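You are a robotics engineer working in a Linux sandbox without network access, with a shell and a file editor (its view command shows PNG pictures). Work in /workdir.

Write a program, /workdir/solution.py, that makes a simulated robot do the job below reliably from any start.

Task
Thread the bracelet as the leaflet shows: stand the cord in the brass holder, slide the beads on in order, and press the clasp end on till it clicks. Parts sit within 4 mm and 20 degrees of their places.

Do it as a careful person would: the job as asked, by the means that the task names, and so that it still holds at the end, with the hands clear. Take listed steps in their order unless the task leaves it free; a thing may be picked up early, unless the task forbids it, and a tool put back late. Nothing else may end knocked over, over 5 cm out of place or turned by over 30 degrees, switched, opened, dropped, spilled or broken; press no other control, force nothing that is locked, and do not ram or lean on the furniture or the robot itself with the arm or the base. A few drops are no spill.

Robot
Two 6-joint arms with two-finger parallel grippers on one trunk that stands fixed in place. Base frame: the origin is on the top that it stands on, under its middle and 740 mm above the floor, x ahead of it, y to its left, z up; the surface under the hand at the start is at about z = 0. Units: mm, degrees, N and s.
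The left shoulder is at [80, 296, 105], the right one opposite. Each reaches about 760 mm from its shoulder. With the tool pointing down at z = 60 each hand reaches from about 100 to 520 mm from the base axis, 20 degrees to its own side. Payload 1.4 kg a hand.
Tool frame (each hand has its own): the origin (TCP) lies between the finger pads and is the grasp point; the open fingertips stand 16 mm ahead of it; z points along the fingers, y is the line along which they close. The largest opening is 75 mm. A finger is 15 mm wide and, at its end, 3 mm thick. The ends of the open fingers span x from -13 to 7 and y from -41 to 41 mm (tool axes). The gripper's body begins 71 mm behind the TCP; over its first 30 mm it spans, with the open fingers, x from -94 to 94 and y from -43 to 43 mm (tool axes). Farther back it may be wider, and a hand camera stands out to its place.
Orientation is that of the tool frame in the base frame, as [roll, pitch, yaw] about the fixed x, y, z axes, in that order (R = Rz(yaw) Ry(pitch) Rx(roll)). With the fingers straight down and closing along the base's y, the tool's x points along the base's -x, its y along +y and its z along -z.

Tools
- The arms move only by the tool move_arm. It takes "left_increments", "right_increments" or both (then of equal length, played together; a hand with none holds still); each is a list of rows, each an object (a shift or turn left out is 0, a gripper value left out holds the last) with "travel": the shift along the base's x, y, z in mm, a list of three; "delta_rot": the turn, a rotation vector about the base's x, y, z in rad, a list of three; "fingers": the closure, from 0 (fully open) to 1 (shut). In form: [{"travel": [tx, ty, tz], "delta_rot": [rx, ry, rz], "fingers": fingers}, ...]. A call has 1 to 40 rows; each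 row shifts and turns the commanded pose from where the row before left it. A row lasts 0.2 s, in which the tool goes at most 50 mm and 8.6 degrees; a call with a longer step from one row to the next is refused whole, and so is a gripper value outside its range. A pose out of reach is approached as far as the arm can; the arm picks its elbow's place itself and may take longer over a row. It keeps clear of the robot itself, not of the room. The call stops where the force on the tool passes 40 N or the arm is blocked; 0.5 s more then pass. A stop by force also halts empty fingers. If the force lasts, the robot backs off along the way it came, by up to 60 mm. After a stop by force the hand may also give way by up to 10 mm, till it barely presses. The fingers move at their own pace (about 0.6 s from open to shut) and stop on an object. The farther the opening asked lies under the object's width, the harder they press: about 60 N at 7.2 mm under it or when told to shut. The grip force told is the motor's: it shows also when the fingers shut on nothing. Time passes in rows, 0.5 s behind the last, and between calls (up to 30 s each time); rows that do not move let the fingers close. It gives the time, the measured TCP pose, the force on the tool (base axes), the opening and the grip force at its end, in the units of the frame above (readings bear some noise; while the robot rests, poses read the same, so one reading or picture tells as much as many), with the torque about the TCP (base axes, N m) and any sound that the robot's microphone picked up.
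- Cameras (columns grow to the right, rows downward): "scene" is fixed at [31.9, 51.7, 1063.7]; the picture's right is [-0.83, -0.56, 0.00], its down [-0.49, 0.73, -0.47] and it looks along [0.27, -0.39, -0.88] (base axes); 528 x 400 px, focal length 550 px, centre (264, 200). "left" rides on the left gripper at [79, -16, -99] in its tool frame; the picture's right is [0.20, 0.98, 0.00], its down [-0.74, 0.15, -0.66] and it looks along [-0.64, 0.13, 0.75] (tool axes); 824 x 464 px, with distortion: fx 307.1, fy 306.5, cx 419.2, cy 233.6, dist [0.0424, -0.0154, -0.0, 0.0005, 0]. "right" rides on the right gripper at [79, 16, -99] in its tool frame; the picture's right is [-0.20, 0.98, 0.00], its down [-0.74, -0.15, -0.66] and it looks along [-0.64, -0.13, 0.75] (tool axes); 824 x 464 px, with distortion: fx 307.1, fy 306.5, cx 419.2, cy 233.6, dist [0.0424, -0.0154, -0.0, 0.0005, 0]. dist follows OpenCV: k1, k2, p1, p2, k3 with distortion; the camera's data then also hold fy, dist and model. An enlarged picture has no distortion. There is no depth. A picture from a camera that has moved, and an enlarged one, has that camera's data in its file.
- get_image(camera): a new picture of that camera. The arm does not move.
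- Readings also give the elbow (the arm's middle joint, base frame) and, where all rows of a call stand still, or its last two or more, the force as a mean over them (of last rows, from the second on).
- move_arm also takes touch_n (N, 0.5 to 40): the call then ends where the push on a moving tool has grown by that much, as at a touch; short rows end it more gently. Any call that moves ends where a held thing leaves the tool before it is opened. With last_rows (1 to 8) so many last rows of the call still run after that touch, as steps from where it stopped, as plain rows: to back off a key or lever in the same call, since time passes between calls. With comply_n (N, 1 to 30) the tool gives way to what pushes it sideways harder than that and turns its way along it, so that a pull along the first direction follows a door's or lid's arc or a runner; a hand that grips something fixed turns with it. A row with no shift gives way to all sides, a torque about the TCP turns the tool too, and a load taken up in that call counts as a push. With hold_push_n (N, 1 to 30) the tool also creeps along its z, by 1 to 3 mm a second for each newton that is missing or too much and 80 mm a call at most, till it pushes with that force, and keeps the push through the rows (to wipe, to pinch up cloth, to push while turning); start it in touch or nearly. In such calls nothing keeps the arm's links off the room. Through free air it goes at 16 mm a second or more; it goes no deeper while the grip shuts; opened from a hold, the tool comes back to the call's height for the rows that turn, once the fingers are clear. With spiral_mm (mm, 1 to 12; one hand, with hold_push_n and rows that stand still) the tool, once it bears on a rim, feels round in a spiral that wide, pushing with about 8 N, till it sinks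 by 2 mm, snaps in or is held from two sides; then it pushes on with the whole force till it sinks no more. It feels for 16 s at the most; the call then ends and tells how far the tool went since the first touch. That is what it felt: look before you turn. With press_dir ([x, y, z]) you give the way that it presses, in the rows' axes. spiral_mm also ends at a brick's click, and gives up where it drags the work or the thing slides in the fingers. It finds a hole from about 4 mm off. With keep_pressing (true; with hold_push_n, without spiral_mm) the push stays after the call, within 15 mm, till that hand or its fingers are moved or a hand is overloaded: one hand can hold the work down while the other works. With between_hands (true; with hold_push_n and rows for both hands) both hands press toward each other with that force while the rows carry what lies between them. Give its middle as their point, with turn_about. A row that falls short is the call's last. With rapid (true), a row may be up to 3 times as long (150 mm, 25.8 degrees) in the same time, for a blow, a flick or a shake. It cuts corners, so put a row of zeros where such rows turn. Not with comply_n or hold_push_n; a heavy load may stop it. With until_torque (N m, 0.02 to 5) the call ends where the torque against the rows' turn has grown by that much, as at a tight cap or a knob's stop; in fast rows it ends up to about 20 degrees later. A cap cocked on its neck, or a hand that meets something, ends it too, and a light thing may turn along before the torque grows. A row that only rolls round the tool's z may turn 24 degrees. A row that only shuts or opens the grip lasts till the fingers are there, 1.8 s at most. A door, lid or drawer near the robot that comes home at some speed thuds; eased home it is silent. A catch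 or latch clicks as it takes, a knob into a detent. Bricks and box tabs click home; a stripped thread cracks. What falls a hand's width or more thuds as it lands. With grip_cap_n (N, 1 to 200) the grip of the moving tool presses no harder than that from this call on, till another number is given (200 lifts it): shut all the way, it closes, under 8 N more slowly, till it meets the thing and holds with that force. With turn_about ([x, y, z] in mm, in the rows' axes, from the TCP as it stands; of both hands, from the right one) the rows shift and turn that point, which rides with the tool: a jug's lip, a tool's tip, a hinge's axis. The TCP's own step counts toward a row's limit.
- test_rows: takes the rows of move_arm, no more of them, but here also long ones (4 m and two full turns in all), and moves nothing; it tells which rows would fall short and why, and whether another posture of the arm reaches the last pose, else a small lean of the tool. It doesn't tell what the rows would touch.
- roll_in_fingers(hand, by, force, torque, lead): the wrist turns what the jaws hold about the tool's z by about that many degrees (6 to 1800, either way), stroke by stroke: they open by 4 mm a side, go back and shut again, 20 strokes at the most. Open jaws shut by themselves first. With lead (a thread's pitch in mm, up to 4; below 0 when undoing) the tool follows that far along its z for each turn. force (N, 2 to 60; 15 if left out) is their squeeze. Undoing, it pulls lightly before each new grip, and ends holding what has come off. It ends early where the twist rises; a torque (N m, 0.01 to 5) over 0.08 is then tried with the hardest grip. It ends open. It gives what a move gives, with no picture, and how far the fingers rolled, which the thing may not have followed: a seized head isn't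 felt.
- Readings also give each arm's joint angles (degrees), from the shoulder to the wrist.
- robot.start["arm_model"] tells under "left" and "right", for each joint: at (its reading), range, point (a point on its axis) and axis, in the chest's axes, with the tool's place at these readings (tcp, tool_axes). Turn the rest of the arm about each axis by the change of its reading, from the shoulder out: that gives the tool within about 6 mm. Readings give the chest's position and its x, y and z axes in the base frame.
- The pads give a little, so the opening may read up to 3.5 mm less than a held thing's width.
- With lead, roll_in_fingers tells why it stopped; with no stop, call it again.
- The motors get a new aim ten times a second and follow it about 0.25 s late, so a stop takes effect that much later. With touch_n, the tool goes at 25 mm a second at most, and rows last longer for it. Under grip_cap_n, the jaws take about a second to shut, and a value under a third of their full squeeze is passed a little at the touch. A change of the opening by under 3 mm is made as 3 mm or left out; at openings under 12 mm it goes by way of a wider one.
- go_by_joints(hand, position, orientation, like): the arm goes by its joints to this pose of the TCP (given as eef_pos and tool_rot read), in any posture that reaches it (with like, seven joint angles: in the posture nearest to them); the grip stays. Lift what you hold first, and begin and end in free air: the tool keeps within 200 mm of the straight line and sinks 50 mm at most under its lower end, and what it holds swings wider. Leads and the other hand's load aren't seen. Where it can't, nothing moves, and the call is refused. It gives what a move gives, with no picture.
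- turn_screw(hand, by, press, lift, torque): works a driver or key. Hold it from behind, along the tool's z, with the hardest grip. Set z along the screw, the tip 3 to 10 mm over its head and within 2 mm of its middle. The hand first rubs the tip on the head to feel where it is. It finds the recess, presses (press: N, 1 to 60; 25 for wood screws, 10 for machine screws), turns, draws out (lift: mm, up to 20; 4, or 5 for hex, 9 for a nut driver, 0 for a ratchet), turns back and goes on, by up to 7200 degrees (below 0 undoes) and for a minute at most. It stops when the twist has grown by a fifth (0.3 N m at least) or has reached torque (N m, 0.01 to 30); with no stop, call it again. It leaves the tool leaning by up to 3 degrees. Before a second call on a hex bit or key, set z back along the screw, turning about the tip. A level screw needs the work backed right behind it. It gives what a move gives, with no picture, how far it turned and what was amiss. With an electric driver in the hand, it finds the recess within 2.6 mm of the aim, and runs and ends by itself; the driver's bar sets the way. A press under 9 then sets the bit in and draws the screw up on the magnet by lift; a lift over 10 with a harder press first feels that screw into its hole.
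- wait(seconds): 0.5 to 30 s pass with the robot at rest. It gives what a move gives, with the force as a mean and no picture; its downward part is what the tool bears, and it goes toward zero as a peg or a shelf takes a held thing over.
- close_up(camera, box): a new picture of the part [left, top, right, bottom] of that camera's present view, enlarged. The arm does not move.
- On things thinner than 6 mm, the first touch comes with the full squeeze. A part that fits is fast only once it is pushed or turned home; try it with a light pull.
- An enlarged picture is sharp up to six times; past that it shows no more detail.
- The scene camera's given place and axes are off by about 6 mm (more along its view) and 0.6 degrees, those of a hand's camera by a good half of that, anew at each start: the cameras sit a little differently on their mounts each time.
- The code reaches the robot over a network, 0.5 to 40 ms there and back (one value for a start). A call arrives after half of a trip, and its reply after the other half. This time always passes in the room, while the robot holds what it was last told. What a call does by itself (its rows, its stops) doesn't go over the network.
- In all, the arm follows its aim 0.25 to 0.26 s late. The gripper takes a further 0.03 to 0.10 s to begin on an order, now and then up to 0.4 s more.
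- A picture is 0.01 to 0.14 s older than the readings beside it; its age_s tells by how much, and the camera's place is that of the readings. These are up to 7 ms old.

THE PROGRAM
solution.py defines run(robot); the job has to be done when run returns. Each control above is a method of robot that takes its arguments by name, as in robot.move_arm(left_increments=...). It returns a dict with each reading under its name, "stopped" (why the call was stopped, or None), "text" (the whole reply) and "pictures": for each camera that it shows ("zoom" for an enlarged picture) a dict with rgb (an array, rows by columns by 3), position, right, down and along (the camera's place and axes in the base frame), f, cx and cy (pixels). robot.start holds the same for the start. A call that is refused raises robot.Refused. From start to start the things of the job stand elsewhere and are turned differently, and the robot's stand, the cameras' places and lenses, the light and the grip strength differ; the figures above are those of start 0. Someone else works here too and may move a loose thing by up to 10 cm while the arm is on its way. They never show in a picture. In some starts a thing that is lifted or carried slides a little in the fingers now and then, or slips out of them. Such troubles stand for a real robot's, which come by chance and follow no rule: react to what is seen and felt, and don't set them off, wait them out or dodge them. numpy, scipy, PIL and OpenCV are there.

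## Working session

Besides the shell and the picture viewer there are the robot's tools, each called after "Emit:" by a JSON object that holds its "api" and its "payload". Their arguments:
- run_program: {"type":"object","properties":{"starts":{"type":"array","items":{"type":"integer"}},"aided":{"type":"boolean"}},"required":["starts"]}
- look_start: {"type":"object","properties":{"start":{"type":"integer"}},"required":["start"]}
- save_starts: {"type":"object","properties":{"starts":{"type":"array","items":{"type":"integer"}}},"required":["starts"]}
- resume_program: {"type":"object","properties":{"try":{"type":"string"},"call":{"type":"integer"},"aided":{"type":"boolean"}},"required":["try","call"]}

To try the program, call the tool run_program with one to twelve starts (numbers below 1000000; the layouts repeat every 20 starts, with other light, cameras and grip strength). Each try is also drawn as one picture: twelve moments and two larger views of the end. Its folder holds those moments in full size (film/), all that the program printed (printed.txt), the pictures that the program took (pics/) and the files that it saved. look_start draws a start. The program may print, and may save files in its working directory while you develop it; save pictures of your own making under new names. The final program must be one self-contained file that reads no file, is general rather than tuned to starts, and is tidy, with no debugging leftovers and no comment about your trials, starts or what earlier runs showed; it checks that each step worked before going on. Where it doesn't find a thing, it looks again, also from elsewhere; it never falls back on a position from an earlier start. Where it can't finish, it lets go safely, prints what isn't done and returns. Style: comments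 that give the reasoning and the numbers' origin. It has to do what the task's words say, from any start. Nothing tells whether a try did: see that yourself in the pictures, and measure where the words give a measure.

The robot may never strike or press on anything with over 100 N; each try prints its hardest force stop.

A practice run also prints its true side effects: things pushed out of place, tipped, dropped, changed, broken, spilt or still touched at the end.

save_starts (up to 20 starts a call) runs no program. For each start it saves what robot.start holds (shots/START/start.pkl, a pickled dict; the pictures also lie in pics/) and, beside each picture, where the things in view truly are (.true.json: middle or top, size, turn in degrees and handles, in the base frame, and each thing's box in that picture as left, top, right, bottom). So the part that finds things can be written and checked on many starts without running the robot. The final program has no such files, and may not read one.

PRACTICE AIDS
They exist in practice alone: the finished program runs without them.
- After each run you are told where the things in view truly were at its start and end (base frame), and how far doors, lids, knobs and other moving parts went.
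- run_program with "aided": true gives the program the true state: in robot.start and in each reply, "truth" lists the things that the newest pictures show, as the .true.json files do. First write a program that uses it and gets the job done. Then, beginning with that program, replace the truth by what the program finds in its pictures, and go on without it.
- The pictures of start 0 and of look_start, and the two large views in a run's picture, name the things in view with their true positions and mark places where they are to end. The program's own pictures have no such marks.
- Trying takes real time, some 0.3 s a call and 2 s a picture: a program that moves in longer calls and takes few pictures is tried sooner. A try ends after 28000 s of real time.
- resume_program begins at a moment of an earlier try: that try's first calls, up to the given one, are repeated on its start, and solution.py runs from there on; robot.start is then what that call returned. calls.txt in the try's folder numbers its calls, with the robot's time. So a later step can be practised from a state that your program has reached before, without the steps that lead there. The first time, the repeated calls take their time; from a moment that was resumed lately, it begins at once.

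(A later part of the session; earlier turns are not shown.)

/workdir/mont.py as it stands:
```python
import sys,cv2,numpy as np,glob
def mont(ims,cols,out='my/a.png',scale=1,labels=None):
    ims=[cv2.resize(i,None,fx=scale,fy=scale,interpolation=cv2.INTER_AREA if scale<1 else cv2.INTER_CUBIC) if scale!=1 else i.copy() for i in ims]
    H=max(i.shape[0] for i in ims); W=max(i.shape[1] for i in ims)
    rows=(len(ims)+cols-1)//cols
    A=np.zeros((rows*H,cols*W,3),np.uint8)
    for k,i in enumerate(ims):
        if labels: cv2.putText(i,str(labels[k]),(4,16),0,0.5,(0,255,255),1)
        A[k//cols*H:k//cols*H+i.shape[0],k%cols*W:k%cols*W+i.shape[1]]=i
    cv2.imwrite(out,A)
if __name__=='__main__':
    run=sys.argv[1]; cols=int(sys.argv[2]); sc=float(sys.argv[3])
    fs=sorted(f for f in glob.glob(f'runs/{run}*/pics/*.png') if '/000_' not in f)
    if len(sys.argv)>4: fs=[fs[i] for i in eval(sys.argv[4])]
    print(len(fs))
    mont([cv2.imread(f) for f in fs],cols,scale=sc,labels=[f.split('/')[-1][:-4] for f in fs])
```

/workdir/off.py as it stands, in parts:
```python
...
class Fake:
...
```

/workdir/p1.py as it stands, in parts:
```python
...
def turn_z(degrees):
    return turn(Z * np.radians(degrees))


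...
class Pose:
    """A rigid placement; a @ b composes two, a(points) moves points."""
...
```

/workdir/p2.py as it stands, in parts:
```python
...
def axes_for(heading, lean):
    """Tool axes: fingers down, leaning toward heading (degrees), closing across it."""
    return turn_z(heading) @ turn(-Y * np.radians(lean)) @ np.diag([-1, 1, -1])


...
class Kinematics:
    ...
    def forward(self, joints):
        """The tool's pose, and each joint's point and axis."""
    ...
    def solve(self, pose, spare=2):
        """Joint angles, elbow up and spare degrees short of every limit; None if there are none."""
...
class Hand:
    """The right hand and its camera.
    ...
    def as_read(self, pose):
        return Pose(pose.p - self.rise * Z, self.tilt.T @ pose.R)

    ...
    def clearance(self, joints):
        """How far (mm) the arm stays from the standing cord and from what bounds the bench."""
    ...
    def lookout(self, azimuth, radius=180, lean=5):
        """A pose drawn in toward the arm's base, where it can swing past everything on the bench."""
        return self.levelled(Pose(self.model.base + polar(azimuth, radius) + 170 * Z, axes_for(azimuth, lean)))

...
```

```bash
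cd /workdir && sed -n 330,640p p3.py; cat dev.py off.py show.py ed.py
```

```text
                hand.creep(CORD_GRIP, cord_grip(block, lean)(CORD_GRIP), 1)
                hand.close(30)
                block = self.level_on(hand.look(block.p + 15 * Z, 80), BLOCK, block, 6, 0) or block
                if 8 < hand.width < 11:
                    hand.holding, hand.cord = hand.width, None
                    return hanging(hand.pose.inv()(block.p + BLOCK_FLOOR * Z))
                hand.open(45)
            hand.move(-60 * self.block.R[:, 1])
            self.survey()
        raise GiveUp('the cord could not be gripped')

    def stand_cord(self):
        hand = self.hand
        held = self.take_cord()

        def above_socket(gap):
            return self.holder.moved((HOLDER_TOP + gap) * Z)

        def near_foot(points):
            return held.inv()(hand.pose.inv()(points))[:, 2] < 60

        # Out of the block's 16 mm socket; the arm can lift it higher only nearer to its base.
        hand.move(24 * Z, pace=8)
        hand.move(18 * Z + 25 * unit((hand.model.base - hand.pose.p) * [1, 1, 0]), pace=15)
        # Short of the socket the whole holder is in view.
        for back in (25 + upright_lean(held), 40 + upright_lean(held)):
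            hand.go(above_socket(16).moved(-back * self.holder.R[:, 1]) @ held.inv(), pace=15)
            holder = self.level_on(hand.look(self.holder.p + 25 * Z, 140), HOLDER, self.holder, 50)
            if holder is not None:
                break
        else:
            raise GiveUp('the holder is not where it was seen')
        self.note_holder(holder)
        aim, ahead, hand.heard = Aim(0.9, 0), holder.R[:, 1], ''
        for _ in range(10):
            hand.go(above_socket(15) @ held.inv(), pace=10)
            for gap in (7, 0.5):
                view = hand.look(self.holder.p + 35 * Z, 75)
                self.holder = self.level_on(view, HOLDER, self.holder, 12, 0) or self.holder
                foot = view.coarse(self.holder.p, 0.4).search(CORD, [hand.pose @ held], 15, near_foot)[0][1]
                held = hanging(hand.pose.inv()(view.match(CORD, foot, 0.5, 1, 0.2, near_foot)[0].p))
                hand.creep(held.p, above_socket(gap).p + aim.best() * ahead, 0.4 + gap / 20)
            offset = (hand.pose(held.p) - self.holder.p) @ ahead
            hand.lower(hand.pose(held.p)[2] - HOLDER_FLOOR - 1)
            if hand.pose(held.p)[2] < HOLDER_FLOOR + 6:
                break
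            aim.learn(offset, False)
            hand.move(8 * Z)
        else:
            raise GiveUp('the cord would not go into the holder')
        snapped = self.press(CORD_GRIP)
        hand.open(40)
        hand.cord = self.holder.p
        hand.move(-80 * ahead)
        if not snapped:
            raise GiveUp('the foot of the cord did not snap into the holder')
        self.learn_tip()

    def press(self, point):
        """Presses what is held straight down, ever harder; returns whether it was heard to snap home."""
        hand = self.hand
        hand.close(60)
        return hand.push(point, np.arange(3, 40, 2.5), lambda: bool(re.search('snap|click', hand.heard)))

    def learn_tip(self):
        """From behind the cord's tip, in the posture for threading, levels on the holder."""
        hand = self.hand
        self.tip = self.holder.moved((HOLDER_FLOOR + CORD_LENGTH) * Z)
        R = axes_for(bearing(self.holder.R[:, 1]), LEAN)
        if not hand.travel(Pose(self.tip.p - 75 * self.holder.R[:, 1] + 10 * Z, R)):
            raise GiveUp('the tip of the cord is out of reach')
        holder = self.level_on(hand.look(self.holder.p + 15 * Z, 110), HOLDER, self.holder, 30)
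        if holder is None:
            raise GiveUp('the holder is not seen from above')
        self.holder, self.tip = holder, holder.moved((HOLDER_FLOOR + CORD_LENGTH) * Z)
        self.high_frame, self.station = (hand.tilt, hand.rise), hand.pose
        if not self.see_tip(hand.look(self.tip.p - 8 * Z, 50), 12, 25):
            raise GiveUp('the cord does not stand in the holder')

    def see_tip(self, view, reach, length):
        """Measures the cord's tip by its top length (mm); returns whether it was seen."""
        def keep(points):
            return points[:, 2] > self.tip.p[2] - length

        for score, pose in view.coarse(self.tip.p, 0.4).search(TIP, [self.tip], reach, keep):
            pose, share = view.match(TIP, pose, 4, 1, 0.2, keep)
            if score + share > 1.1:
                # Across the picture each look is exact; along the ray it is averaged with earlier ones.
                self.tip_looks = min(self.tip_looks + 1, 5)
                ray = unit(pose.p - view.pose.p)
                place = pose.p - ray * ((pose.p - self.tip.p) @ ray) * (1 - 1 / self.tip_looks)
                self.tip = Pose(place, self.tip.R)
                return True
        return False

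    # The beads

    def grips(self, kind, bead):
        """The tool's poses that could take a bead, best first.

        Best is the grip for threading. Near the wall or the arm's own base, or for a bead that
        has fallen over, there are only makeshift ones, after which it has to be set down again."""
        ways = []
        for across, askew, lean in itertools.product([*bead.R.T[:2], *-bead.R.T[:2]], (0, 15, -15),
                                                     (LEAN, 15, 3, -10, -25, *LEANS)):
            if abs(across[2]) < 0.5:
                grip = bead_grip(kind, bead, bearing(across) + 90 + askew, lean)
                held, room = pinched(kind, grip.inv() @ bead), self.hand.room(grip, grip.moved(50 * Z))
                left_tilted = abs(upright_lean(held) - np.clip(upright_lean(held), *LEANS))
                twist = abs((bearing(grip.R[:, 1]) - bearing(bead.p - self.hand.model.base) + 90) % 360 - 180)
                cost = (10 * (not fit_for_threading(held)) + 4 * (askew != 0) + abs(lean - LEAN) / 15
                        + twist / 30 + left_tilted / 2 + 2 * max(0, 14 - room))
                ways += [(cost, grip)] * int(room > 3)
        return [grip for _, grip in sorted(ways, key=lambda way: way[0])]

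    def approach(self, grip):
        """Goes to 50 mm over a grip, if the grip itself, with 3 mm to spare, is in reach too."""
        inward = unit((self.hand.model.base - grip.p) * [1, 1, 0])
        return self.hand.travel(grip.moved(50 * Z), [grip.moved(3 * inward - Z)])

    def see_again(self, kind, bead, reach):
        """A close look for a bead within reach (mm) of where it was seen; its pose or None."""
        view = self.hand.look(bead.p, 20 + 2 * reach)
        for _, pose, seen in self.beads_at(view, bead.p - extent(kind, bead.R, Z) / 2 * Z, reach):
            if seen == kind:
                return Pose(pose.p, named_like(kind, pose.R, bead.R))
        return None

    def pick(self, kind):
        """Takes up a bead of that kind; returns its pose in the tool's frame."""
        hand, bead, hindered = self.hand, self.find(kind), []
        for _ in range(10):
            grip = next((grip for grip in self.grips(kind, bead)
                         if all(np.linalg.norm(rotvec(grip.R @ R.T)) > 0.4 for R in hindered) and self.approach(grip)), None)
            if grip is None:
                raise GiveUp(f'the {kind} bead is out of reach')
            held = grip.inv() @ bead
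            size = extent(kind, pinched(kind, held).R, Y)
            hand.open(size + 11)
            self.level_near(hand.look(), bead.p)
            for above, reach in ((14, 25), (0, 8), (0, 5)):
                seen = self.see_again(kind, bead, reach)
                if seen is None or np.linalg.norm(rotvec(seen.R @ bead.R.T)) > np.radians(15):
                    break
                bead = seen
                if above:
                    hand.go(bead.moved(above * Z) @ held.inv(), pace=12)
                elif not hand.creep(held.p, bead.p, 1):
                    hindered.append(grip.R)
                    break
            else:
                hand.close(18)
                if -3 < hand.width - size < 1:
                    hand.holding, self.load = hand.width, (kind, pinched(kind, hand.pose.inv() @ bead))
                    hand.move(55 * Z, pace=15)
                    return self.load[1]
                hand.open(size + 11)
            hand.move(max(0, 65 - hand.pose.p[2]) * Z)
            if seen is None:
                self.last_seen[kind] = bead.p
            bead = seen or self.find(kind)
        raise GiveUp(f'the {kind} bead could not be gripped')

    def free_places(self):
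        """Bare places on the bench, nearest first, at an easy distance from the arm's base."""
        def room(place, thing, half):
            return np.linalg.norm(np.maximum(abs(thing.inv()(place)[:2]) - half, 0))

        things = [(tray, (78, 59)) for tray in self.trays] + [(self.holder, (55, 35)), (self.block, (30, 30))]
        things += [(Pose(bead[1].p), (10, 10)) for bead in self.beads]
        places = [self.holder((right, behind, 0)) for right in range(-220, 221, 20) for behind in range(-200, 61, 20)]
        places = [place for place in places if min(room(place, *thing) for thing in things) > 36
                  and 235 < np.linalg.norm(place - self.hand.model.base) < 400]
        return sorted(places, key=lambda place: np.linalg.norm(place - self.hand.pose.p))

    def set_down(self, kind, held):
        """Stands the held bead on the bench, where it can then be taken in the grip for threading.

        One that had fallen over is left with a tilt of some 15 degrees, from which it rights itself."""
        hand = self.hand
        short = turn(Y * np.radians(upright_lean(held) - np.clip(upright_lean(held), *LEANS)))
        for place in self.free_places():
            azimuth = bearing(place - hand.model.base)
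            for heading in (azimuth, azimuth - 35, azimuth + 35):
                bead = Pose(place + KINDS[kind][0].half[2] * Z, turn_z(heading - 90))
                if hand.room(bead_grip(kind, bead, heading, LEAN)) < 28:
                    continue
                for flip in (0, 180):
                    R = bead.R @ turn_z(flip) @ held.R.T @ short
                    tool = Pose(bead.p - R @ held.p, R)
                    if hand.room(tool) > 14 and self.approach(tool):
                        self.level_near(hand.look(), place)
                        hand.go(tool.moved(16 * Z), pace=12)
                        hand.lower(35)
                        self.beads.insert(0, (2, Pose(hand.pose(held.p), bead.R), kind))
                        hand.open(hand.width + 12)
                        hand.move(55 * Z)
                        return
        raise GiveUp(f'there is no room to set the {kind} bead down')

    def onto_cord(self, kind, held):
        """Brings the held bead over the tip and down onto it; False if it sits too badly for that."""
        hand, shape = self.hand, KINDS[kind][0]
        hand.tilt, hand.rise = self.high_frame
        ahead = self.tip.R[:, 1]

        def above_tip(gap):
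            return self.tip.moved((gap + shape.half[2]) * Z) @ held.inv()

        if not hand.travel(above_tip(18).moved(-45 * ahead)):
            raise GiveUp('there is no clear way to the tip of the cord')
        hand.heard = ''
        for _ in range(8):
            hand.go(above_tip(15))
            for gap, next_gap in ((15, 7), (7, 0.5)):
                view = hand.look(self.tip.p + (gap / 2 + shape.half[2] - 7) * Z, gap + 2 * shape.half[2] + 20)
                held = self.in_hand(view, shape, held)
                self.load = kind, held
                if not fit_for_threading(held):
                    hand.move(10 * Z - 45 * ahead)
                    return False
                if not self.see_tip(view, 10, 14):
                    break
                mouth = held(-shape.half[2] * Z)
                hand.creep(mouth, self.tip.p + next_gap * Z + self.aim.best() * ahead, 0.5 + next_gap / 20)
            else:
                offset = (hand.pose(mouth) - self.tip.p) @ ahead
                hand.lower(hand.pose(mouth)[2] - self.tip.p[2] + 8)
                on = hand.pose(mouth)[2] < self.tip.p[2] - 4
                self.aim.learn(offset, on)
                if on:
                    return True
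            hand.move(8 * Z)
        raise GiveUp(f'the {kind} bead would not go onto the cord')

    def let_go(self):
        hand = self.hand
        hand.open(30)
        hand.move(-50 * self.tip.R[:, 1])
        hand.go(self.station)

    def rests_on_stack(self, kind):
        shape = KINDS[kind][0]
        place = self.holder.moved((self.stack + shape.half[2]) * Z)
        view = self.hand.look(place.p, 60)
        poses = [place.moved(spin=Z * np.radians(twist)) for twist in (-15, 0, 15)]
        score, pose = view.coarse(place.p, 0.5).search(shape, poses, 4)[0]
        return score > 0.45 and self.has_colour(view, kind, pose)

    def thread(self, kind):
        hand = self.hand
        for _ in range(8):
            try:
                held = self.pick(kind)
                if not (fit_for_threading(held) and self.onto_cord(kind, held)):
                    self.set_down(*self.load)
                    continue
                if kind == 'clasp':
                    hand.lower(8)
                    snapped = self.press(self.load[1].p)
                    self.let_go()
                    if not snapped:
                        raise GiveUp('the clasp end did not click')
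                    return
                hand.lower(25)
                self.let_go()
                self.rests_on_stack(kind)
                self.stack += 2 * KINDS[kind][0].half[2]
                return
            except Slipped:
                self.last_seen[kind], self.rests = hand.pose.p, RESTS
                hand.move(max(15, 65 - hand.pose.p[2]) * Z)
        raise GiveUp(f'the {kind} bead could not be threaded')

    def withdraw(self):
        """Sets down whatever is still held, and draws the hand back from the work."""
        hand = self.hand
        if hand.holding and self.load:
            self.set_down(*self.load)
        elif hand.holding:
            # The cord stands on its own foot.
            hand.lower(60)
            hand.open(45)
            hand.move(80 * unit(hand.pose.R[:, 0] * [1, 1, 0]))
        hand.travel(hand.lookout(hand.joints[0]))


def run(robot):
    job = Job(robot)
    steps = [('find the parts', job.take_stock), ('stand the cord in the holder', job.stand_cord)]
    steps += [(f'put on the {kind}', lambda kind=kind: job.thread(kind)) for kind in ORDER]
    try:
        while steps:
            steps[0][1]()
            steps.pop(0)
        print('The bracelet is threaded and its clasp end has clicked.')
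    except (GiveUp, Slipped, robot.Refused) as reason:
        print(f'Stopped, as {reason}. Not done:', '; '.join(name for name, _ in steps))
    try:
        job.withdraw()
    except (GiveUp, Slipped, robot.Refused) as reason:
        print(f'The hand is not drawn back, as {reason}.')


# ---------------- development wrapper (not part of the final program)
import pickle, traceback, functools, os, time
np.set_printoptions(precision=1, suppress=True, linewidth=200)
TR = open('trace.txt', 'w'); DEPTH = [0]; PICS = []; TRUTH = {}; NOTES = []; STATS = []
def T(*a): print('  ' * DEPTH[0] + ' '.join(str(x) for x in a), file=TR, flush=True)
def fmt(x):
    if isinstance(x, Pose): return f'<{x.p} y{bearing(x.R[:,0]):.0f} t{np.degrees(np.arccos(np.clip(abs(x.R[2,2]),0,1))):.1f}>'
    if isinstance(x, (tuple, list)): return '(' + ','.join(fmt(y) for y in x[:12]) + ')'
    if isinstance(x, (float, np.floating)): return f'{x:.2f}'
    if isinstance(x, (np.ndarray, str, int, bool, np.bool_)) or x is None: return str(x)
    if isinstance(x, View): return f'v{getattr(x, "n", "")}'
    return SHN.get(id(x), '_')
SHN = {id(v[0]): k for k, v in KINDS.items()}; SHN.update({id(globals()[k]): k for k in ('TRAY', 'HOLDER', 'BLOCK', 'CORD', 'TIP')})
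def traced(cls, name, pre=False):
    f = getattr(cls, name) if cls else globals()[name]
    @functools.wraps(f)
    def g(*a, **k):
        s = name + fmt(a[1:] if cls else a)
        if pre: T(s)
        DEPTH[0] += 1
        try: r = f(*a, **k)
        finally: DEPTH[0] -= 1
        if not pre or r is not None: T('=' if pre else s + ' =', fmt(r))
        return r
    setattr(cls, name, g) if cls else globals().__setitem__(name, g)
for n in ('survey', 'scan', 'find', 'take_cord', 'stand_cord', 'press', 'learn_tip', 'pick', 'set_down', 'onto_cord', 'let_go', 'thread') + tuple(n for n in ('stand_up', 'recover') if hasattr(Job, n)): traced(Job, n, True)
for n in ('level_on', 'in_hand', 'see_tip', 'rests_on_stack', 'see_again', 'cord_lean'): traced(Job, n)
for n in ('go', 'lower', 'travel'): traced(Hand, n)
traced(None, 'fingertip_error')
_creep = Hand.creep; QUIET = [False]
def creep(self, point, goal, within):
    e0 = goal - self.pose(point); n = self.robot.n; QUIET[0] = True
    try: r = _creep(self, point, goal, within)
    finally: QUIET[0] = False
    T('creep', e0, '->', goal - self.pose(point), 'in', self.robot.n - n, '' if r else 'BLOCKED'); return r
Hand.creep = creep
_look = Hand.look
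def look(self, *a):
    v = _look(self, *a); v.n = len(PICS); v.marks = []
    PICS.append(dict(jpg=cv2.imencode('.jpg', v.rgb[:, :, ::-1], [1, 97])[1], f=v.f, centre=v.centre, pose=(v.pose.p, v.pose.R), hand=(self.pose.p, self.pose.R), marks=v.marks, width=self.width, truth=self.robot.truth, mount=(self.mount.p, self.mount.R)))
    return v
Hand.look = look
_match = View.match
def match(self, shape, pose, shift, spin, grain, keep=None, prior=None):
    p, s = _match(self, shape, pose, shift, spin, grain, keep, prior)
    if hasattr(self, 'marks'): self.marks.append((SHN.get(id(shape)), s, p.p, p.R, self.outline(shape, p, keep)[1].astype('f2')))
    if shape in (TIP, CORD) or keep is not None: T('~', SHN.get(id(shape)), f'{s:.2f}', fmt(p), 'd', p.p - pose.p)
    return p, s
View.match = match
_ih = Job.in_hand
def ih(self, view, shape, held):
    r = _ih(self, view, shape, held); PICS[view.n].update(kind=SHN[id(shape)], prior=(held.p, held.R), held=(r.p, r.R), tip=(self.tip.p, self.tip.R)); return r
Job.in_hand = ih
_rs = Job.rests_on_stack
def rs(self, kind):
    r = _rs(self, kind); PICS[-1].update(stack=self.stack, skind=kind, holder=(self.holder.p, self.holder.R), white=self.white); return r
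Job.rests_on_stack = rs
_learn = Aim.learn
def learn(self, offset, hit):
    b = self.best(); _learn(self, offset, hit); T('AIM', f'{b:.1f} got {offset:.1f}', 'hit' if hit else 'MISS'); STATS.append(hit)
Aim.learn = learn
_level = Hand.level
def level(self, seen):
    r = _level(self, seen); T('~frame', np.degrees(rotvec(self.tilt)), f'{self.rise:.1f}'); return r
Hand.level = level
class Spy:
    def __init__(s, robot): s.Refused = robot.Refused; s.r = robot; s.start = robot.start; s.n = 0; s.t = 0; s.see(robot.start)
    def see(s, r):
        s.truth = [(t['name'], t['centre'], t['yaw'], t['tilt']) for t in r.get('truth') or []]
        for t in r.get('truth') or []:
            if not any(k in t['name'] for k in ('ceramic', 'gold barrel', 'ribbed', 'crystal', 'clasp', 'tray', 'bracelet cord', 'copper')): continue
            key = (t['name'], tuple(t['centre']), t['yaw'], t['tilt'])
            if key not in TRUTH: TRUTH[key] = 1; T('#', t['name'], t['centre'], t['yaw'], t['tilt'])
    def __getattr__(s, name):
        def call(**k):
            r = getattr(s.r, name)(**k); s.n += 1; s.t = r.get('t', s.t)
            if name == 'move_arm':
                rows = k['right_increments']; d = sum((np.array(x.get('travel', [0, 0, 0.])) for x in rows))
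                if not QUIET[0] or r['stopped'] or r.get('heard'): T(f'.{s.n} t{r["t"]} n{len(rows)}', d, '->', r['right_eef_pos'], 'F', r.get('right_mean force', r['right_contact_force']), 'w', r['right_width'], r.get('heard') or '', r['stopped'] or '')
                if r['stopped']: NOTES.append(f'{s.n}:' + r['stopped'][:70])
            elif name == 'test_rows':
                if 'every' not in r['text']: T('?', r['text'][22:110])
            else: s.see(r)
            return r
        return call
_run = run
def run(robot):
    spy = Spy(robot); t0 = time.process_time()
    try: _run(spy)
    except Exception: print(traceback.format_exc()[-700:])
    pickle.dump(PICS, open('pics.pkl', 'wb'))
    print(f'calls {spy.n} pics {len(PICS)} t {spy.t:.0f} cpu {time.process_time() - t0:.0f}', 'tries', ''.join('+' if h else '-' for h in STATS), NOTES[:4])
# offline helpers
import pickle,glob,numpy as np,cv2
exec(''.join(open(f'/workdir/{p}.py').read() for p in ('p1','p1b','p1c','p2','p3')))
np.set_printoptions(precision=1,suppress=True,linewidth=200)
def pics(run): return pickle.load(open(sorted(glob.glob(f'/workdir/runs/{run}'))[0]+'/pics.pkl','rb'))
def mkview(p):
    R=p['pose'][1]
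    return View(dict(rgb=cv2.imdecode(p['jpg'],1)[:,:,::-1].copy(),f=p['f'],cx=p['centre'][0],cy=p['centre'][1],position=p['pose'][0],right=R[:,0],down=R[:,1],along=R[:,2]))
class Fake:
    def __init__(s,k): s.start=pickle.load(open(f'/workdir/shots/{k}/start.pkl','rb'))
    def test_rows(s,**k): return {'text':'every row is in reach'}
L=pickle.load(open('/workdir/my/L.pkl','rb'))
import sys,pickle,cv2,numpy as np,glob
from mont import mont
d=sorted(glob.glob(f'runs/{sys.argv[1]}'))[0]; P=pickle.load(open(d+'/pics.pkl','rb')); idx=list(eval(sys.argv[2])); ims=[]
sc=float(sys.argv[4]) if len(sys.argv)>4 else .55
for i in idx:
    p=P[i]; im=cv2.imdecode(p['jpg'],1)
    for k,(n,s,_,_,uv) in enumerate(p['marks']):
        col=[(0,255,0),(255,0,255),(255,255,0),(0,0,255),(0,255,255)][k%5]
        for q in uv[::2].astype(float): cv2.circle(im,tuple(int(x) for x in (q-.5)*16),16,col,-1,cv2.LINE_AA,4)
        if k<8: cv2.putText(im,f'{n} {s:.2f}',(4,60+24*k),0,.8,col,2)
    ims.append(im)
mont(ims,int(sys.argv[3]) if len(sys.argv)>3 else 4,scale=sc,labels=idx)
import re
def sub(f,a,b,new):
    """replace text from marker a up to (not including) marker b"""
    s=open(f).read(); i=s.index(a); j=s.index(b,i+1) if b else len(s); open(f,'w').write(s[:i]+new+s[j:])
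def rep(f,a,b):
    s=open(f).read(); assert s.count(a)==1,(s.count(a),a); open(f,'w').write(s.replace(a,b))
```

```bash
cd /workdir && ls runs | tail -8; for r in runs/018*36* runs/018*39*; do echo $r; sed 's/^ *//; s/  */ /g; s/\[ /[/g; s/ \]/]/g' $r/trace.txt | grep -n -B14 -A3 'travel.*False' | tail -32 | cut -c1-190; done
```

```text
016_start8
017_start14
018_start22
018_start24
018_start32
018_start35
018_start36
018_start39
runs/018_start36
122-.84 t94.8 n1 [0. 0. 0.] -> [226.5, 152.2, 84.2] F [-0.41, -1.61, -0.18] w 25.7 
123-~frame [-0.2 2.7 -0.] -7.8
124-level_on(v19,TRAY,<[218. 85. 0.] y-69 t0.0>,35) = <[223.1 82.9 0.] y-69 t0.0>
125-see_again(spacer,<[229.6 152.6 12.1] y121 t0.0>,25) = <[230.1 132.3 7.6] y119 t0.0>
126-.87 t96.6 n5 [1.1 -21.5 -40.1] -> [227.2, 131.3, 40.7] F [1.0, 1.3, 1.0] w 25.7 
127-go(<[226.8 130.4 36.1] y-151 t28.0>) = None
128-see_again(spacer,<[230.1 132.3 7.6] y119 t0.0>,8) = <[229.1 132.7 7.6] y120 t0.0>
129-creep [-0.7 -0.3 -10.8] -> [-0.1 0.1 -0.] in 9 
130-see_again(spacer,<[229.1 132.7 7.6] y120 t0.0>,5) = <[228. 133.1 7.3] y119 t0.0>
131-creep [-0.4 0.5 -0.4] -> [-0.4 0.5 -0.4] in 0 
132-.99 t106.8 n2 [0. 0. 0.] -> [226.2, 131.3, 30.1] F [0.14, 0.02, -0.05] w 13.8 
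133-.100 t108.3 n5 [0. 0. 55.] -> [226.2, 130.2, 78.8] F [-0.1, 0.3, -0.5] w 13.8 
134-= <[4.8 0. 14.4] y-90 t27.6>
135-onto_cord(spacer,<[4.8 0. 14.4] y-90 t27.6>)
136:travel(<[229.7 -92.7 247.5] y-176 t27.6>) = False
137-set_down(spacer,<[4.8 0. 14.4] y-90 t27.6>)
138-.102 t111.3 n12 [-100.5 -74. -6.9] -> [127.3, 57.6, 76.5] F [0.8, 0.8, -0.5] w 13.8 
139-travel(<[125.6 56.2 69.4] y-100 t27.6>,(<[125. 53.3 18.4] y-100 t27.6>)) = True
runs/018_start39
315-.231 t239.3 n1 [0. 0. 0.] -> [194.9, -336.0, 74.5] F [0.64, 0.33, 0.24] w 29.7 
316-~frame [-1.2 -2.4 0.] 1.9
317-level_on(v38,TRAY,<[243. -357.1 -0.] y-56 t0.0>,35) = <[240.7 -359.6 0.] y-56 t0.0>
318-see_again(red,<[198.5 -333.2 11.7] y120 t0.0>,25) = <[197.1 -335.7 10.6] y121 t0.0>
319-.234 t241.1 n5 [-0.4 -1.3 -39.6] -> [194.5, -337.1, 35.6] F [-0.2, -0.6, 0.7] w 29.7 
320-go(<[193.8 -337.6 37.1] y-149 t28.0>) = None
321-see_again(red,<[197.1 -335.7 10.6] y121 t0.0>,8) = <[197.2 -334.7 10.5] y121 t0.0>
322-creep [-0.2 0.7 -14.9] -> [-0. 0.2 0.] in 7 
323-see_again(red,<[197.2 -334.7 10.5] y121 t0.0>,5) = <[196.9 -334.7 10.3] y121 t0.0>
324-creep [0.3 0.4 -0.5] -> [0.3 0.4 -0.5] in 0 
325-.244 t249.6 n2 [0. 0. 0.] -> [194.3, -336.4, 20.8] F [0.03, -0.29, 0.65] w 16.8 
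326-.245 t251.1 n5 [0. 0. 55.] -> [192.4, -335.5, 74.5] F [0.2, 0.9, -0.9] w 16.8 
327-= <[3.2 0. 12.5] y-90 t28.3>
328-onto_cord(red,<[3.2 0. 12.5] y-90 t28.3>)
329:travel(<[281.9 -153.4 245.6] y179 t28.3>) = False
330-set_down(red,<[3.2 0. 12.5] y-90 t28.3>)
331-.247 t254.1 n12 [111.7 59.9 -8.2] -> [303.1, -275.3, 65.7] F [-1.3, -0.1, -0.5] w 16.8 
332-travel(<[304.4 -275.7 68.9] y-174 t28.3>,(<[301.4 -276. 17.9] y-174 t28.3>)) = True
```

```bash
cd /workdir && cat > t22.py <<'E'
from off import *
def case(k,start,goal,holder):
    h=Hand(Fake(k)); h.cord=np.array(holder,float); h.bench=Pose(holder,turn_z(-90))
    s=h.model.solve(start); e=h.model.solve(goal); print('clear',h.clearance(s),h.clearance(e),s,e)
    first,last=(h.model.solve(h.as_read(h.lookout(j[0]))) for j in (s,e))
    print(first,last,h.clearance(first),h.clearance(last))
    for via in ([], [last], [first], [first, last]):
        stops=[s,*via,e]
        path=[s]+[j for a,b in zip(stops,stops[1:]) for j in np.linspace(a,b,int(max(abs(b-a)[:3].max()/3.5,abs(b-a)[3:].max()/6))+2)[1:]]
        print(np.array([h.clearance(j) for j in path]).astype(int), min(h.model.forward(j)[0].p[2] for j in path))
case(16,Pose([226.2,130.2,78.8],axes_for(29,28)),Pose([229.7,-92.7,247.5],axes_for(4,27.6)),[277,-100,0])
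case(19,Pose([192.4,-335.5,74.5],axes_for(31,28)),Pose([281.9,-153.4,245.6],axes_for(-1,28.3)),[327,-150,0])
E
python t22.py; grep -n "frame\|level_on(v[0-9]*,HOLDER" runs/018_start39/trace.txt | sed -n 1,30p | cut -c1-140
```

```text
27:    ~frame [ 0.8 -0.3  0. ] -2.0
33:    ~frame [ 0.4 -1.7  0. ] 1.3
41:      ~frame [ 0.6 -0.5  0. ] 0.8
46:      ~frame [0.4 0.2 0. ] 1.7
51:      ~frame [ 0.4 -0.2  0. ] 0.6
56:      ~frame [ 0.4 -0.6  0. ] 0.5
64:    ~frame [ 0.6 -0.9  0. ] 2.4
65:  level_on(v12,HOLDER,<[ 329.7 -154.7   -0. ] y-91 t0.0>,50) = <[ 329.5 -155.6   -0. ] y-91 t0.0>
69:    ~frame [ 0.7 -0.7  0. ] 2.1
70:  level_on(v13,HOLDER,<[ 329.5 -155.6   -0. ] y-91 t0.0>,12,0) = <[ 327.9 -153.9    0. ] y-91 t0.0>
74:    ~frame [ 0.7 -0.7  0. ] 1.9
75:  level_on(v14,HOLDER,<[ 327.9 -153.9    0. ] y-91 t0.0>,12,0) = <[ 327.5 -153.     0. ] y-91 t0.0>
102:      ~frame [ 0.6 -0.3  0. ] 2.8
103:    level_on(v15,HOLDER,<[ 327.5 -153.     0. ] y-91 t0.0>,30) = <[ 329.4 -155.7   -0. ] y-91 t0.0>
114:      ~frame [ 0.3 -0.1  0. ] -0.3
183:      ~frame [-1.1 -1.6  0. ] 3.3
250:      ~frame [ 0.4 -0.6  0. ] 0.8
316:      ~frame [-1.2 -2.4  0. ] 1.9Traceback (most recent call last):
  File "/workdir/t22.py", line 11, in <module>
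    case(16,Pose([226.2,130.2,78.8],axes_for(29,28)),Pose([229.7,-92.7,247.5],axes_for(4,27.6)),[277,-100,0])
    ~~~~^^^^^^^^^^^^^^^^^^^^^^^^^^^^^^^^^^^^^^^^^^^^^^^^^^^^^^^^^^^^^^^^^^^^^^^^^^^^^^^^^^^^^^^^^^^^^^^^^^^^^
  File "/workdir/t22.py", line 4, in case
    s=h.model.solve(start); e=h.model.solve(goal); print('clear',h.clearance(s),h.clearance(e),s,e)
                                                                                ~~~~~~~~~~~^^^
  File "<string>", line 565, in clearance
  File "<string>", line 384, in forward
TypeError: unsupported operand type(s) for -: 'NoneType' and 'float'
```

```bash
cd /workdir && cat > t22.py <<'E'
from off import *
h=Hand(Fake(16)); print(h.model.range.T)
for H in ([277,-100,0],[327,-150,0],[377,-200,0],[377,-100,0],[377,-400,0]):
  for lean in (24,28,35):
    out=[]
    for back,z in ((45,247),(45,237),(45,227),(0,244),(0,229),(60,230)):
        j=h.model.solve(Pose([H[0]-3-back,H[1],z],axes_for(0,lean)),-50)
        out.append(None if j is None else j[3:5].round())
    print(H,lean,*out)
E
python t22.py
```

```text
[[-148.  -88.    2.  -88.    2. -118.]
 [ 173.  118.  175.   88.  178.  118.]]
[277, -100, 0] 24 [ 90. 109.] [ 88. 109.] [ 85. 109.] [ 87. 107.] [ 83. 107.] [ 87. 110.]
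[277, -100, 0] 28 [ 88. 113.] [ 86. 113.] [ 83. 113.] [ 83. 111.] [ 80. 111.] [ 85. 114.]
[277, -100, 0] 35 [ 84. 120.] [ 82. 120.] [ 80. 120.] [ 78. 117.] [ 74. 117.] [ 83. 121.]
[327, -150, 0] 24 [ 85. 105.] [ 83. 105.] [ 80. 105.] [ 83. 103.] [ 79. 103.] [ 82. 105.]
[327, -150, 0] 28 [ 82. 107.] [ 79. 107.] [ 77. 107.] [ 78. 105.] [ 75. 105.] [ 79. 108.]
[327, -150, 0] 35 [ 76. 113.] [ 73. 113.] [ 71. 113.] [ 71. 110.] [ 67. 110.] [ 74. 114.]
[377, -200, 0] 24 [81. 99.] [79. 99.] [76. 99.] [81. 98.] [77. 98.] [78. 99.]
[377, -200, 0] 28 [ 77. 101.] [ 75. 101.] [ 72. 101.] [75. 99.] [72. 99.] [ 74. 101.]
[377, -200, 0] 35 [ 69. 104.] [ 67. 104.] [ 65. 104.] [ 66. 102.] [ 63. 102.] [ 67. 105.]
[377, -100, 0] 24 [ 86. 105.] [ 84. 105.] [ 81. 105.] [ 87. 103.] [ 82. 103.] [ 82. 106.]
[377, -100, 0] 28 [ 82. 108.] [ 79. 108.] [ 77. 108.] [ 81. 106.] [ 77. 106.] [ 78. 109.]
[377, -100, 0] 35 [ 74. 113.] [ 72. 113.] [ 69. 113.] [ 72. 111.] [ 68. 111.] [ 71. 114.]
[377, -400, 0] 24 [81. 81.] [79. 81.] [76. 81.] [81. 82.] [77. 82.] [78. 81.]
[377, -400, 0] 28 [77. 79.] [75. 79.] [72. 79.] [75. 81.] [72. 81.] [74. 79.]
[377, -400, 0] 35 [69. 76.] [67. 76.] [65. 76.] [66. 78.] [63. 78.] [67. 75.]
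```

```bash
cd /workdir && cat > t22.py <<'E'
from off import *
def case(k,start,goal,holder):
    h=Hand(Fake(k)); h.cord=np.array(holder,float); h.bench=Pose(holder,turn_z(-90))
    s=h.model.solve(start); e=h.model.solve(goal); print('clear',h.clearance(s),h.clearance(e),s,e)
    first,last=(h.model.solve(h.as_read(h.lookout(j[0]))) for j in (s,e))
    print(first,last,h.clearance(first),h.clearance(last))
    for via in ([], [last], [first], [first, last]):
        stops=[s,*via,e]
        path=[s]+[j for a,b in zip(stops,stops[1:]) for j in np.linspace(a,b,int(max(abs(b-a)[:3].max()/3.5,abs(b-a)[3:].max()/6))+2)[1:]]
        print(np.array([h.clearance(j) for j in path]).astype(int), min(h.model.forward(j)[0].p[2] for j in path))
case(19,Pose([192.4,-335.5,74.5],axes_for(31,28)),Pose([281.9,-153.4,245.6],axes_for(-1,28.3)),[327,-150,0])
E
python t22.py; sed 's/^ *//; s/  */ /g; s/\[ /[/g; s/ \]/]/g' runs/018_start39/trace.txt | sed -n 322,345p | cut -c1-200; cat runs/018_start39/printed.txt
```

```text
clear 71.17561865460047 28.685377928253644 [-29.4 -42.3 143.   64.5  65.9 -57.2] [ 39.1  -8.4  85.   81.  107.8  36.5]
[-29.4 -14.  105.8  83.2  90.    0. ] [ 39.1 -14.  105.8  83.2  90.    0. ] 23.150232740968477 44.61324739111556
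[ 71  77  85  93 102 112 112 105  98  92  88  78  66  54  42  29  16  10  15  21  28] 74.49716114577879
[ 71  78  86  94  99 104 110 109 102  95  88  82  75  69  64  59  54  50  47  44  44  53  54  43  31  20  21  28] 74.49716114577879
[ 71  67  63  59  55  50  46  41  37  32  27  23  35  45  56  68  80  93 106 119 113 101  88  74  61  47  32  19  11  14  21  28] 74.49716114577879
[ 71  67  63  59  55  50  46  41  37  32  27  23  37  52  66  81  96 111 126 114  99  85  71  59  50  45  45  46  46  46  45  44  53  54  43  31  20  21  28] 74.49716114577879
creep [-0.2 0.7 -14.9] -> [-0. 0.2 0.] in 7 
see_again(red,<[197.2 -334.7 10.5] y121 t0.0>,5) = <[196.9 -334.7 10.3] y121 t0.0>
creep [0.3 0.4 -0.5] -> [0.3 0.4 -0.5] in 0 
.244 t249.6 n2 [0. 0. 0.] -> [194.3, -336.4, 20.8] F [0.03, -0.29, 0.65] w 16.8 
.245 t251.1 n5 [0. 0. 55.] -> [192.4, -335.5, 74.5] F [0.2, 0.9, -0.9] w 16.8 
= <[3.2 0. 12.5] y-90 t28.3>
onto_cord(red,<[3.2 0. 12.5] y-90 t28.3>)
travel(<[281.9 -153.4 245.6] y179 t28.3>) = False
set_down(red,<[3.2 0. 12.5] y-90 t28.3>)
.247 t254.1 n12 [111.7 59.9 -8.2] -> [303.1, -275.3, 65.7] F [-1.3, -0.1, -0.5] w 16.8 
travel(<[304.4 -275.7 68.9] y-174 t28.3>,(<[301.4 -276. 17.9] y-174 t28.3>)) = True
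# red ceramic bead [307.0, -275.0, 57.0] -83.0 1
level_on(v42,TRAY,<[240.7 -359.6 0.] y-56 t0.0>,35) = None
.249 t255.5 n4 [2. 0.2 -33.7] -> [306.2, -275.4, 35.6] F [0.5, -0.8, 0.4] w 16.8 
go(<[304.4 -275.7 34.9] y-174 t28.3>) = None
.250 t256.4 n2 [0. 0. -3.] -> [306.5, -275.3, 32.6] F [-0.8, 0.8, 0.5] w 16.8 
.251 t257.3 n2 [0. 0. -3.] -> [307.1, -275.3, 29.1] F [-0.3, -0.5, 0.5] w 16.8 
.252 t258.2 n2 [0. 0. -3.] -> [307.3, -275.5, 25.9] F [-0.4, 0.5, 0.0] w 16.8 
.253 t259.1 n2 [0. 0. -3.] -> [307.2, -275.6, 22.9] F [0.0, 0.6, -0.2] w 16.8 
.254 t260.0 n2 [0. 0. -3.] -> [307.4, -275.7, 19.9] F [-0.3, 0.3, 0.2] w 16.8 
.255 t260.9 n2 [0. 0. -3.] -> [307.7, -275.6, 17.1] F [1.1, 1.1, 0.8] w 16.8 
.256 t261.9 n2 [0. 0. -3.] -> [308.7, -274.7, 15.4] F [-0.9, -0.7, 2.4] w 16.8 
.257 t262.8 n2 [0. 0. -3.] -> [310.7, -274.3, 15.2] F [-0.7, 0.5, 4.4] w 16.8 
.258 t263.7 n2 [0. 0. -3.] -> [313.0, -274.2, 15.0] F [-2.1, -0.5, 5.9] w 16.8 
Stopped, as there is no clear way to the tip of the cord. Not done: put on the red; put on the crystal; put on the red; put on the gold; put on the teal; put on the spacer; put on the clasp
calls 264 pics 43 t 270 cpu 18 tries +++ []
```

```bash
cd /workdir && sed 's/^ *//; s/  */ /g; s/\[ /[/g; s/ \]/]/g' runs/018_start35/trace.txt > my/t.txt; n=$(grep -n 'left the' my/t.txt | head -1 | cut -d: -f1); sed -n "$((n-6)),$((n+60))p" my/t.txt | grep -v '^\.[0-9]* t[0-9.]* n1 \|~frame' | cut -c1-170 | head -48
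```

```text
see_again(clasp,<[415.6 -377.1 12.3] y111 t0.0>,5) = <[415.4 -376.6 11.9] y111 t0.0>
creep [1.3 0.9 -0.4] -> [-0.5 -0.1 -0.1] in 1 
.639 t648.5 n2 [0. 0. 0.] -> [412.8, -377.8, 20.8] F [-0.32, -0.1, 0.28] w 14.4 
.640 t650.0 n5 [0. 0. 55.] -> [411.5, -377.4, 71.4] F [0.8, -1.1, -1.1] w 14.4 
= <[2.8 0. 11.4] y-90 t27.9>
onto_cord(clasp,<[2.8 0. 11.4] y-90 t27.9>)
.642 t653.1 n27 [-80.3 175.3 171.8] -> [239.3, -317.4, 173.5] F [0.5, 0.8, -0.9] w 0.2 thud stopped in row 11 (right hand): the held thing left the tool; the commanded po
# silver clasp end [143.0, -361.0, 8.0] 80.0 90
.644 t655.5 n2 [0. 0. 15.] -> [238.4, -317.3, 187.4] F [-1.3, -0.1, -0.4] w 0.2 
pick(clasp)
find(clasp)
scan([239.3 -317.4 0.])
.647 t658.1 n5 [-39.9 3.4 -17.6] -> [199.4, -314.0, 171.5] F [0.7, 0.6, 0.1] w 74.8 
travel(<[199.2 -313.5 173.6] y174 t7.5>) = True
scan([200.8 -108. 0.])
.651 t673.4 n18 [-8.9 191.6 -1.3] -> [189.3, -124.8, 169.5] F [0.3, -1.1, -0.3] w 74.8 
travel(<[190.1 -122.6 173.6] y-126 t3.6>) = True
level_on(v102,TRAY,<[200.8 -108. 0.] y-50 t0.0>,35) = <[196.9 -110. 0.] y-50 t0.0>
scan([412.2 -425.4 0.])
.655 t688.7 n22 [115.5 -263.2 0.7] -> [305.8, -384.5, 170.4] F [-1.9, 0.6, -2.0] w 74.8 
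travel(<[304.8 -387.2 169.4] y160 t15.1>) = True
level_on(v103,TRAY,<[412.2 -425.4 0.] y-68 t0.0>,35) = <[410.7 -423.1 -0.] y-68 t0.0>
scan([349.3 -317.4 0.])
.659 t703.1 n6 [13.8 69.1 -0.9] -> [319.7, -316.3, 169.0] F [-1.0, 0.3, -0.4] w 74.8 
travel(<[319.4 -315.6 171.5] y176 t6.0>) = True
level_on(v104,TRAY,<[410.7 -423.1 -0.] y-68 t0.0>,35) = <[413. -429.1 -0.] y-68 t0.0>
scan([294.3 -222.1 0.])
.663 t717.0 n8 [-50.9 85.9 0.3] -> [270.1, -230.3, 169.7] F [1.2, -0.9, -0.3] w 74.8 
travel(<[268.7 -230.6 172.] y-162 t5.0>) = True
scan([184.3 -222.1 0.])
scan([129.3 -317.4 0.])
scan([184.3 -412.7 0.])
scan([294.3 -412.7 0.])
.670 t733.5 n14 [-11.4 -165. 0.4] -> [257.6, -395.1, 169.3] F [-0.3, 0.8, 0.6] w 74.8 
travel(<[258.2 -395.3 172.] y154 t8.1>) = True
level_on(v106,TRAY,<[413. -429.1 -0.] y-68 t0.0>,35) = None
survey()
.674 t746.3 n4 [-35.3 17.6 0.5] -> [223.7, -378.6, 170.2] F [1.0, 0.4, 0.6] w 74.8 
travel(<[222.4 -377.4 172.] y155 t6.6>) = True
.677 t748.7 n9 [16.6 78.4 -0.3] -> [239.4, -300.0, 170.1] F [0.4, -0.2, 1.0] w 74.8 
travel(<[239.9 -299.9 172.] y-180 t6.3>) = True
.680 t751.6 n12 [-31.9 103.3 -0.5] -> [206.8, -196.9, 170.2] F [0.1, -0.3, 0.7] w 74.8 
travel(<[207.3 -196.7 172.] y-145 t5.4>) = True
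.683 t754.4 n11 [-85. 65.9 -0.4] -> [122.6, -131.2, 170.1] F [-0.2, -1.4, 0.2] w 74.8 
travel(<[121.5 -130.8 172.] y-110 t4.4>) = True
scan([201.2 -113.8 0.])
.687 t760.9 n6 [70.3 6.4 0.] -> [191.4, -124.4, 169.8] F [-0.6, -1.6, -1.1] w 74.8 
travel(<[192.9 -124.7 172.] y-127 t2.0>) = True
```

```bash
cd /workdir && sed 's/^ *//; s/  */ /g; s/\[ /[/g; s/ \]/]/g' runs/018_start32/trace.txt > my/t2.txt; n=$(grep -n 'thread(clasp' my/t2.txt | head -1 | cut -d: -f1); sed -n "$n,\$p" my/t2.txt | grep -v '~frame' | cut -c1-150 | tail -75
```

```text
.1103 t1146.5 n1 [0. 0. 0.] -> [296.3, -79.0, 70.7] F [0.02, 0.06, -0.27] w 27.1 
# teal ceramic bead [377.0, -99.0, 129.0] -77.0 0
level_on(v178,TRAY,<[247.1 36.7 0.] y-55 t0.0>,35) = None
level_on(v178,TRAY,<[275.5 -202. -0.] y-85 t0.0>,35) = None
see_again(clasp,<[302.2 -75.6 3.3] y137 t0.0>,25) = <[290.2 -84. -0.2] y141 t0.0>
.1106 t1148.4 n5 [-10.7 -8. -38.3] -> [285.2, -86.6, 33.7] F [2.1, 2.5, 0.6] w 27.1 
go(<[284.9 -87.8 25.3] y-144 t37.0>) = None
see_again(clasp,<[290.2 -84. -0.2] y141 t0.0>,8) = <[284.2 -84. 1.2] y139 t0.0>
creep [-5.8 -0.4 -13.8] -> [-0.1 -0.3 -0.3] in 9 
see_again(clasp,<[284.2 -84. 1.2] y139 t0.0>,5) = <[282.4 -83.7 1.5] y143 t0.0>
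creep [-1.3 1. 0.5] -> [-0.5 -0.1 -0.] in 4 
.1122 t1162.9 n2 [0. 0. 0.] -> [277.0, -88.5, 19.2] F [0.52, 0.17, 0.86] w 14.5 
.1123 t1164.4 n5 [0. 0. 55.] -> [273.8, -90.8, 69.9] F [0.0, -0.7, -0.6] w 14.5 
= <[1.1 0. 13.2] y-90 t37.6>
onto_cord(clasp,<[1.1 0. 13.2] y-90 t37.6>)
.1125 t1168.4 n17 [51.4 -12.9 175.1] -> [324.9, -102.3, 246.7] F [-0.4, -1.6, -2.8] w 14.5 
travel(<[325.2 -103.4 247.4] y-178 t37.6>) = True
.1126 t1169.5 n3 [45.3 0.8 -4.3] -> [370.1, -101.6, 243.3] F [-0.6, 0.5, 0.7] w 14.5 
go(<[370.2 -101.5 244.4] y-178 t37.6>) = None
# silver clasp end [376.0, -100.0, 235.0] 98.0 7
~ clasp 0.41 <[1.4 0. 13.7] y-90 t38.5> d [0.2 0. 0.5]
~ clasp 0.83 <[-1.1 -0.1 11.4] y-90 t36.3> d [0.4 -0.1 -0.]
~ clasp 0.76 <[0.2 0.1 11.9] y-91 t26.9> d [0.2 0.1 -0.5]
~ clasp 0.81 <[-2.5 -0.2 10.1] y-91 t28.0> d [0. -0.2 -0.5]
in_hand(v182,clasp,<[1.1 0. 13.2] y-90 t37.6>) = <[-1.1 -0.1 11.4] y-90 t36.3>
~ TIP 0.98 <[378.4 -101.7 209.9] y-88 t0.5> d [1.1 -0.1 -0.3]
see_tip(v182,10,14) = True
creep [-0.7 -0.3 -11.2] -> [-0. -0.4 -0.1] in 6 
# silver clasp end [376.0, -101.0, 223.0] 98.0 7
~ clasp 0.50 <[-0.9 -0.1 11.7] y-90 t36.6> d [0.2 -0.1 0.2]
~ clasp 0.87 <[0. 0.1 11.9] y-91 t26.2> d [0.2 0.1 -0.1]
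~ clasp 0.63 <[-2.3 -0.2 10.6] y-90 t34.6> d [-0.1 -0.2 -0.]
~ clasp 0.55 <[1.8 0.1 13.9] y-89 t46.9> d [-0.3 0.1 0.2]
in_hand(v183,clasp,<[-1.1 -0.1 11.4] y-90 t36.3>) = <[0. 0.1 11.9] y-91 t26.2>
~ TIP 0.96 <[377.7 -100.6 209.9] y-88 t0.7> d [0.1 0.1 0.2]
see_tip(v183,10,14) = True
creep [-0.6 0.7 -5.3] -> [0.2 -0.2 -0.3] in 5 
.1140 t1181.3 n2 [0. 0. -3.] -> [369.0, -100.8, 222.6] F [1.1, 0.4, 1.2] w 14.5 
.1141 t1182.2 n2 [0. 0. -3.] -> [369.1, -100.3, 219.4] F [-0.4, 0.0, -0.1] w 14.5 
.1142 t1183.2 n2 [0. 0. -2.2] -> [369.2, -100.2, 218.5] F [1.6, 0.1, 0.6] w 14.5 
.1143 t1184.1 n2 [0. 0. -2.] -> [369.4, -100.1, 218.0] F [0.4, -0.1, 2.0] w 14.5 
lower(8.85) = 8.00
AIM -0.4 got -0.6 hit
= True
.1144 t1185.1 n2 [0. 0. -3.] -> [369.8, -100.0, 217.5] F [0.4, -0.4, 2.0] w 14.5 
.1145 t1186.0 n2 [0. 0. -3.] -> [369.9, -100.1, 217.3] F [1.0, 0.0, 3.8] w 14.5 
.1146 t1186.9 n2 [0. 0. -3.] -> [369.7, -100.1, 217.1] F [-1.1, 0.0, 4.2] w 14.5 
.1147 t1187.9 n2 [0. 0. 6.1] -> [369.6, -100.7, 217.8] F [-1.3, -1.0, -1.0] w 14.5 
lower(8) = 0.90
press([0. 0.1 11.9])
.1148 t1188.8 n2 [0. 0. 0.] -> [369.2, -100.2, 217.7] F [-0.41, -0.71, 0.66] w 14.2 
.1149 t1189.9 n3 [-6.7 -3.1 -12.] -> [369.3, -100.4, 217.1] F [-0.33, -0.29, 3.58] w 14.2 
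.1150 t1191.1 n3 [-6. -2.7 -9.5] -> [368.9, -100.5, 215.9] F [1.2, 0.68, 7.76] w 14.2 
.1151 t1192.2 n3 [-6. -2.9 -9.1] -> [368.6, -100.2, 215.4] F [0.74, 0.49, 9.25] w 14.2 
.1152 t1193.3 n3 [-6. -3.2 -8.6] -> [368.2, -99.9, 214.8] F [0.21, -0.17, 11.55] w 14.2 
.1153 t1194.5 n3 [-6. -3.6 -8.1] -> [367.7, -100.7, 214.1] F [0.37, 0.4, 14.0] w 14.2 
.1154 t1195.6 n3 [-5.9 -3.2 -7.6] -> [367.1, -100.7, 213.3] F [-0.72, -0.4, 15.94] w 14.2 
.1155 t1196.8 n3 [-5.7 -3.4 -7.2] -> [367.4, -101.2, 211.9] F [-1.17, -0.49, 17.5] w 14.2 
.1156 t1197.9 n3 [-6. -3.2 -6.7] -> [366.6, -101.3, 207.8] F [-0.39, 0.33, 19.45] w 14.2 
.1157 t1199.0 n3 [-5.7 -3.2 -6.2] -> [366.7, -101.7, 206.0] F [0.53, 0.76, 21.04] w 14.2 
.1158 t1200.2 n3 [-5.8 -3.1 -5.7] -> [366.7, -101.8, 205.6] F [0.08, 0.71, 23.26] w 14.2 
.1159 t1201.3 n3 [-5.9 -3.1 -5.2] -> [366.6, -101.4, 205.2] F [-0.21, 0.17, 25.1] w 14.2 
.1160 t1202.4 n3 [-5.9 -3.4 -4.6] -> [366.6, -101.7, 204.3] F [-0.08, 0.38, 26.32] w 14.2 
.1161 t1203.6 n3 [-6. -3.2 -4.1] -> [366.4, -101.8, 203.4] F [-0.62, 0.82, 27.92] w 14.2 
.1162 t1204.7 n3 [-5.9 -3.2 -3.6] -> [366.2, -101.5, 202.5] F [-0.54, 0.59, 30.43] w 14.2 
.1163 t1205.8 n3 [-5.8 -3.4 -3.1] -> [366.3, -101.9, 202.1] F [-1.78, -0.17, 30.46] w 14.2 
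.1164 t1209.6 n16 [89.1 47.9 101.2] -> [369.7, -101.1, 214.0] F [-0.6, -0.5, -0.1] w 14.2 
= False
let_go()
.1165 t1210.5 n1 [0. 0. 0.] -> [369.4, -100.4, 213.5] F [-0.98, -0.97, -1.32] w 30.0 
.1166 t1211.8 n4 [-50. -2.1 -0.] -> [319.5, -101.2, 213.6] F [1.3, 1.2, 1.0] w 30.0 
.1167 t1213.0 n3 [-18.5 -2.9 2.2] -> [298.9, -106.1, 215.5] F [-0.4, -0.6, 0.3] w 30.0 
go(<[301. -104.1 217.8] y-177 t27.9>) = None
.1169 t1215.2 n8 [-109.1 -68.7 -45.6] -> [191.8, -173.0, 170.2] F [0.4, -0.9, 0.9] w 30.0 
travel(<[189.7 -175. 172.] y-136 t5.3>) = True
```

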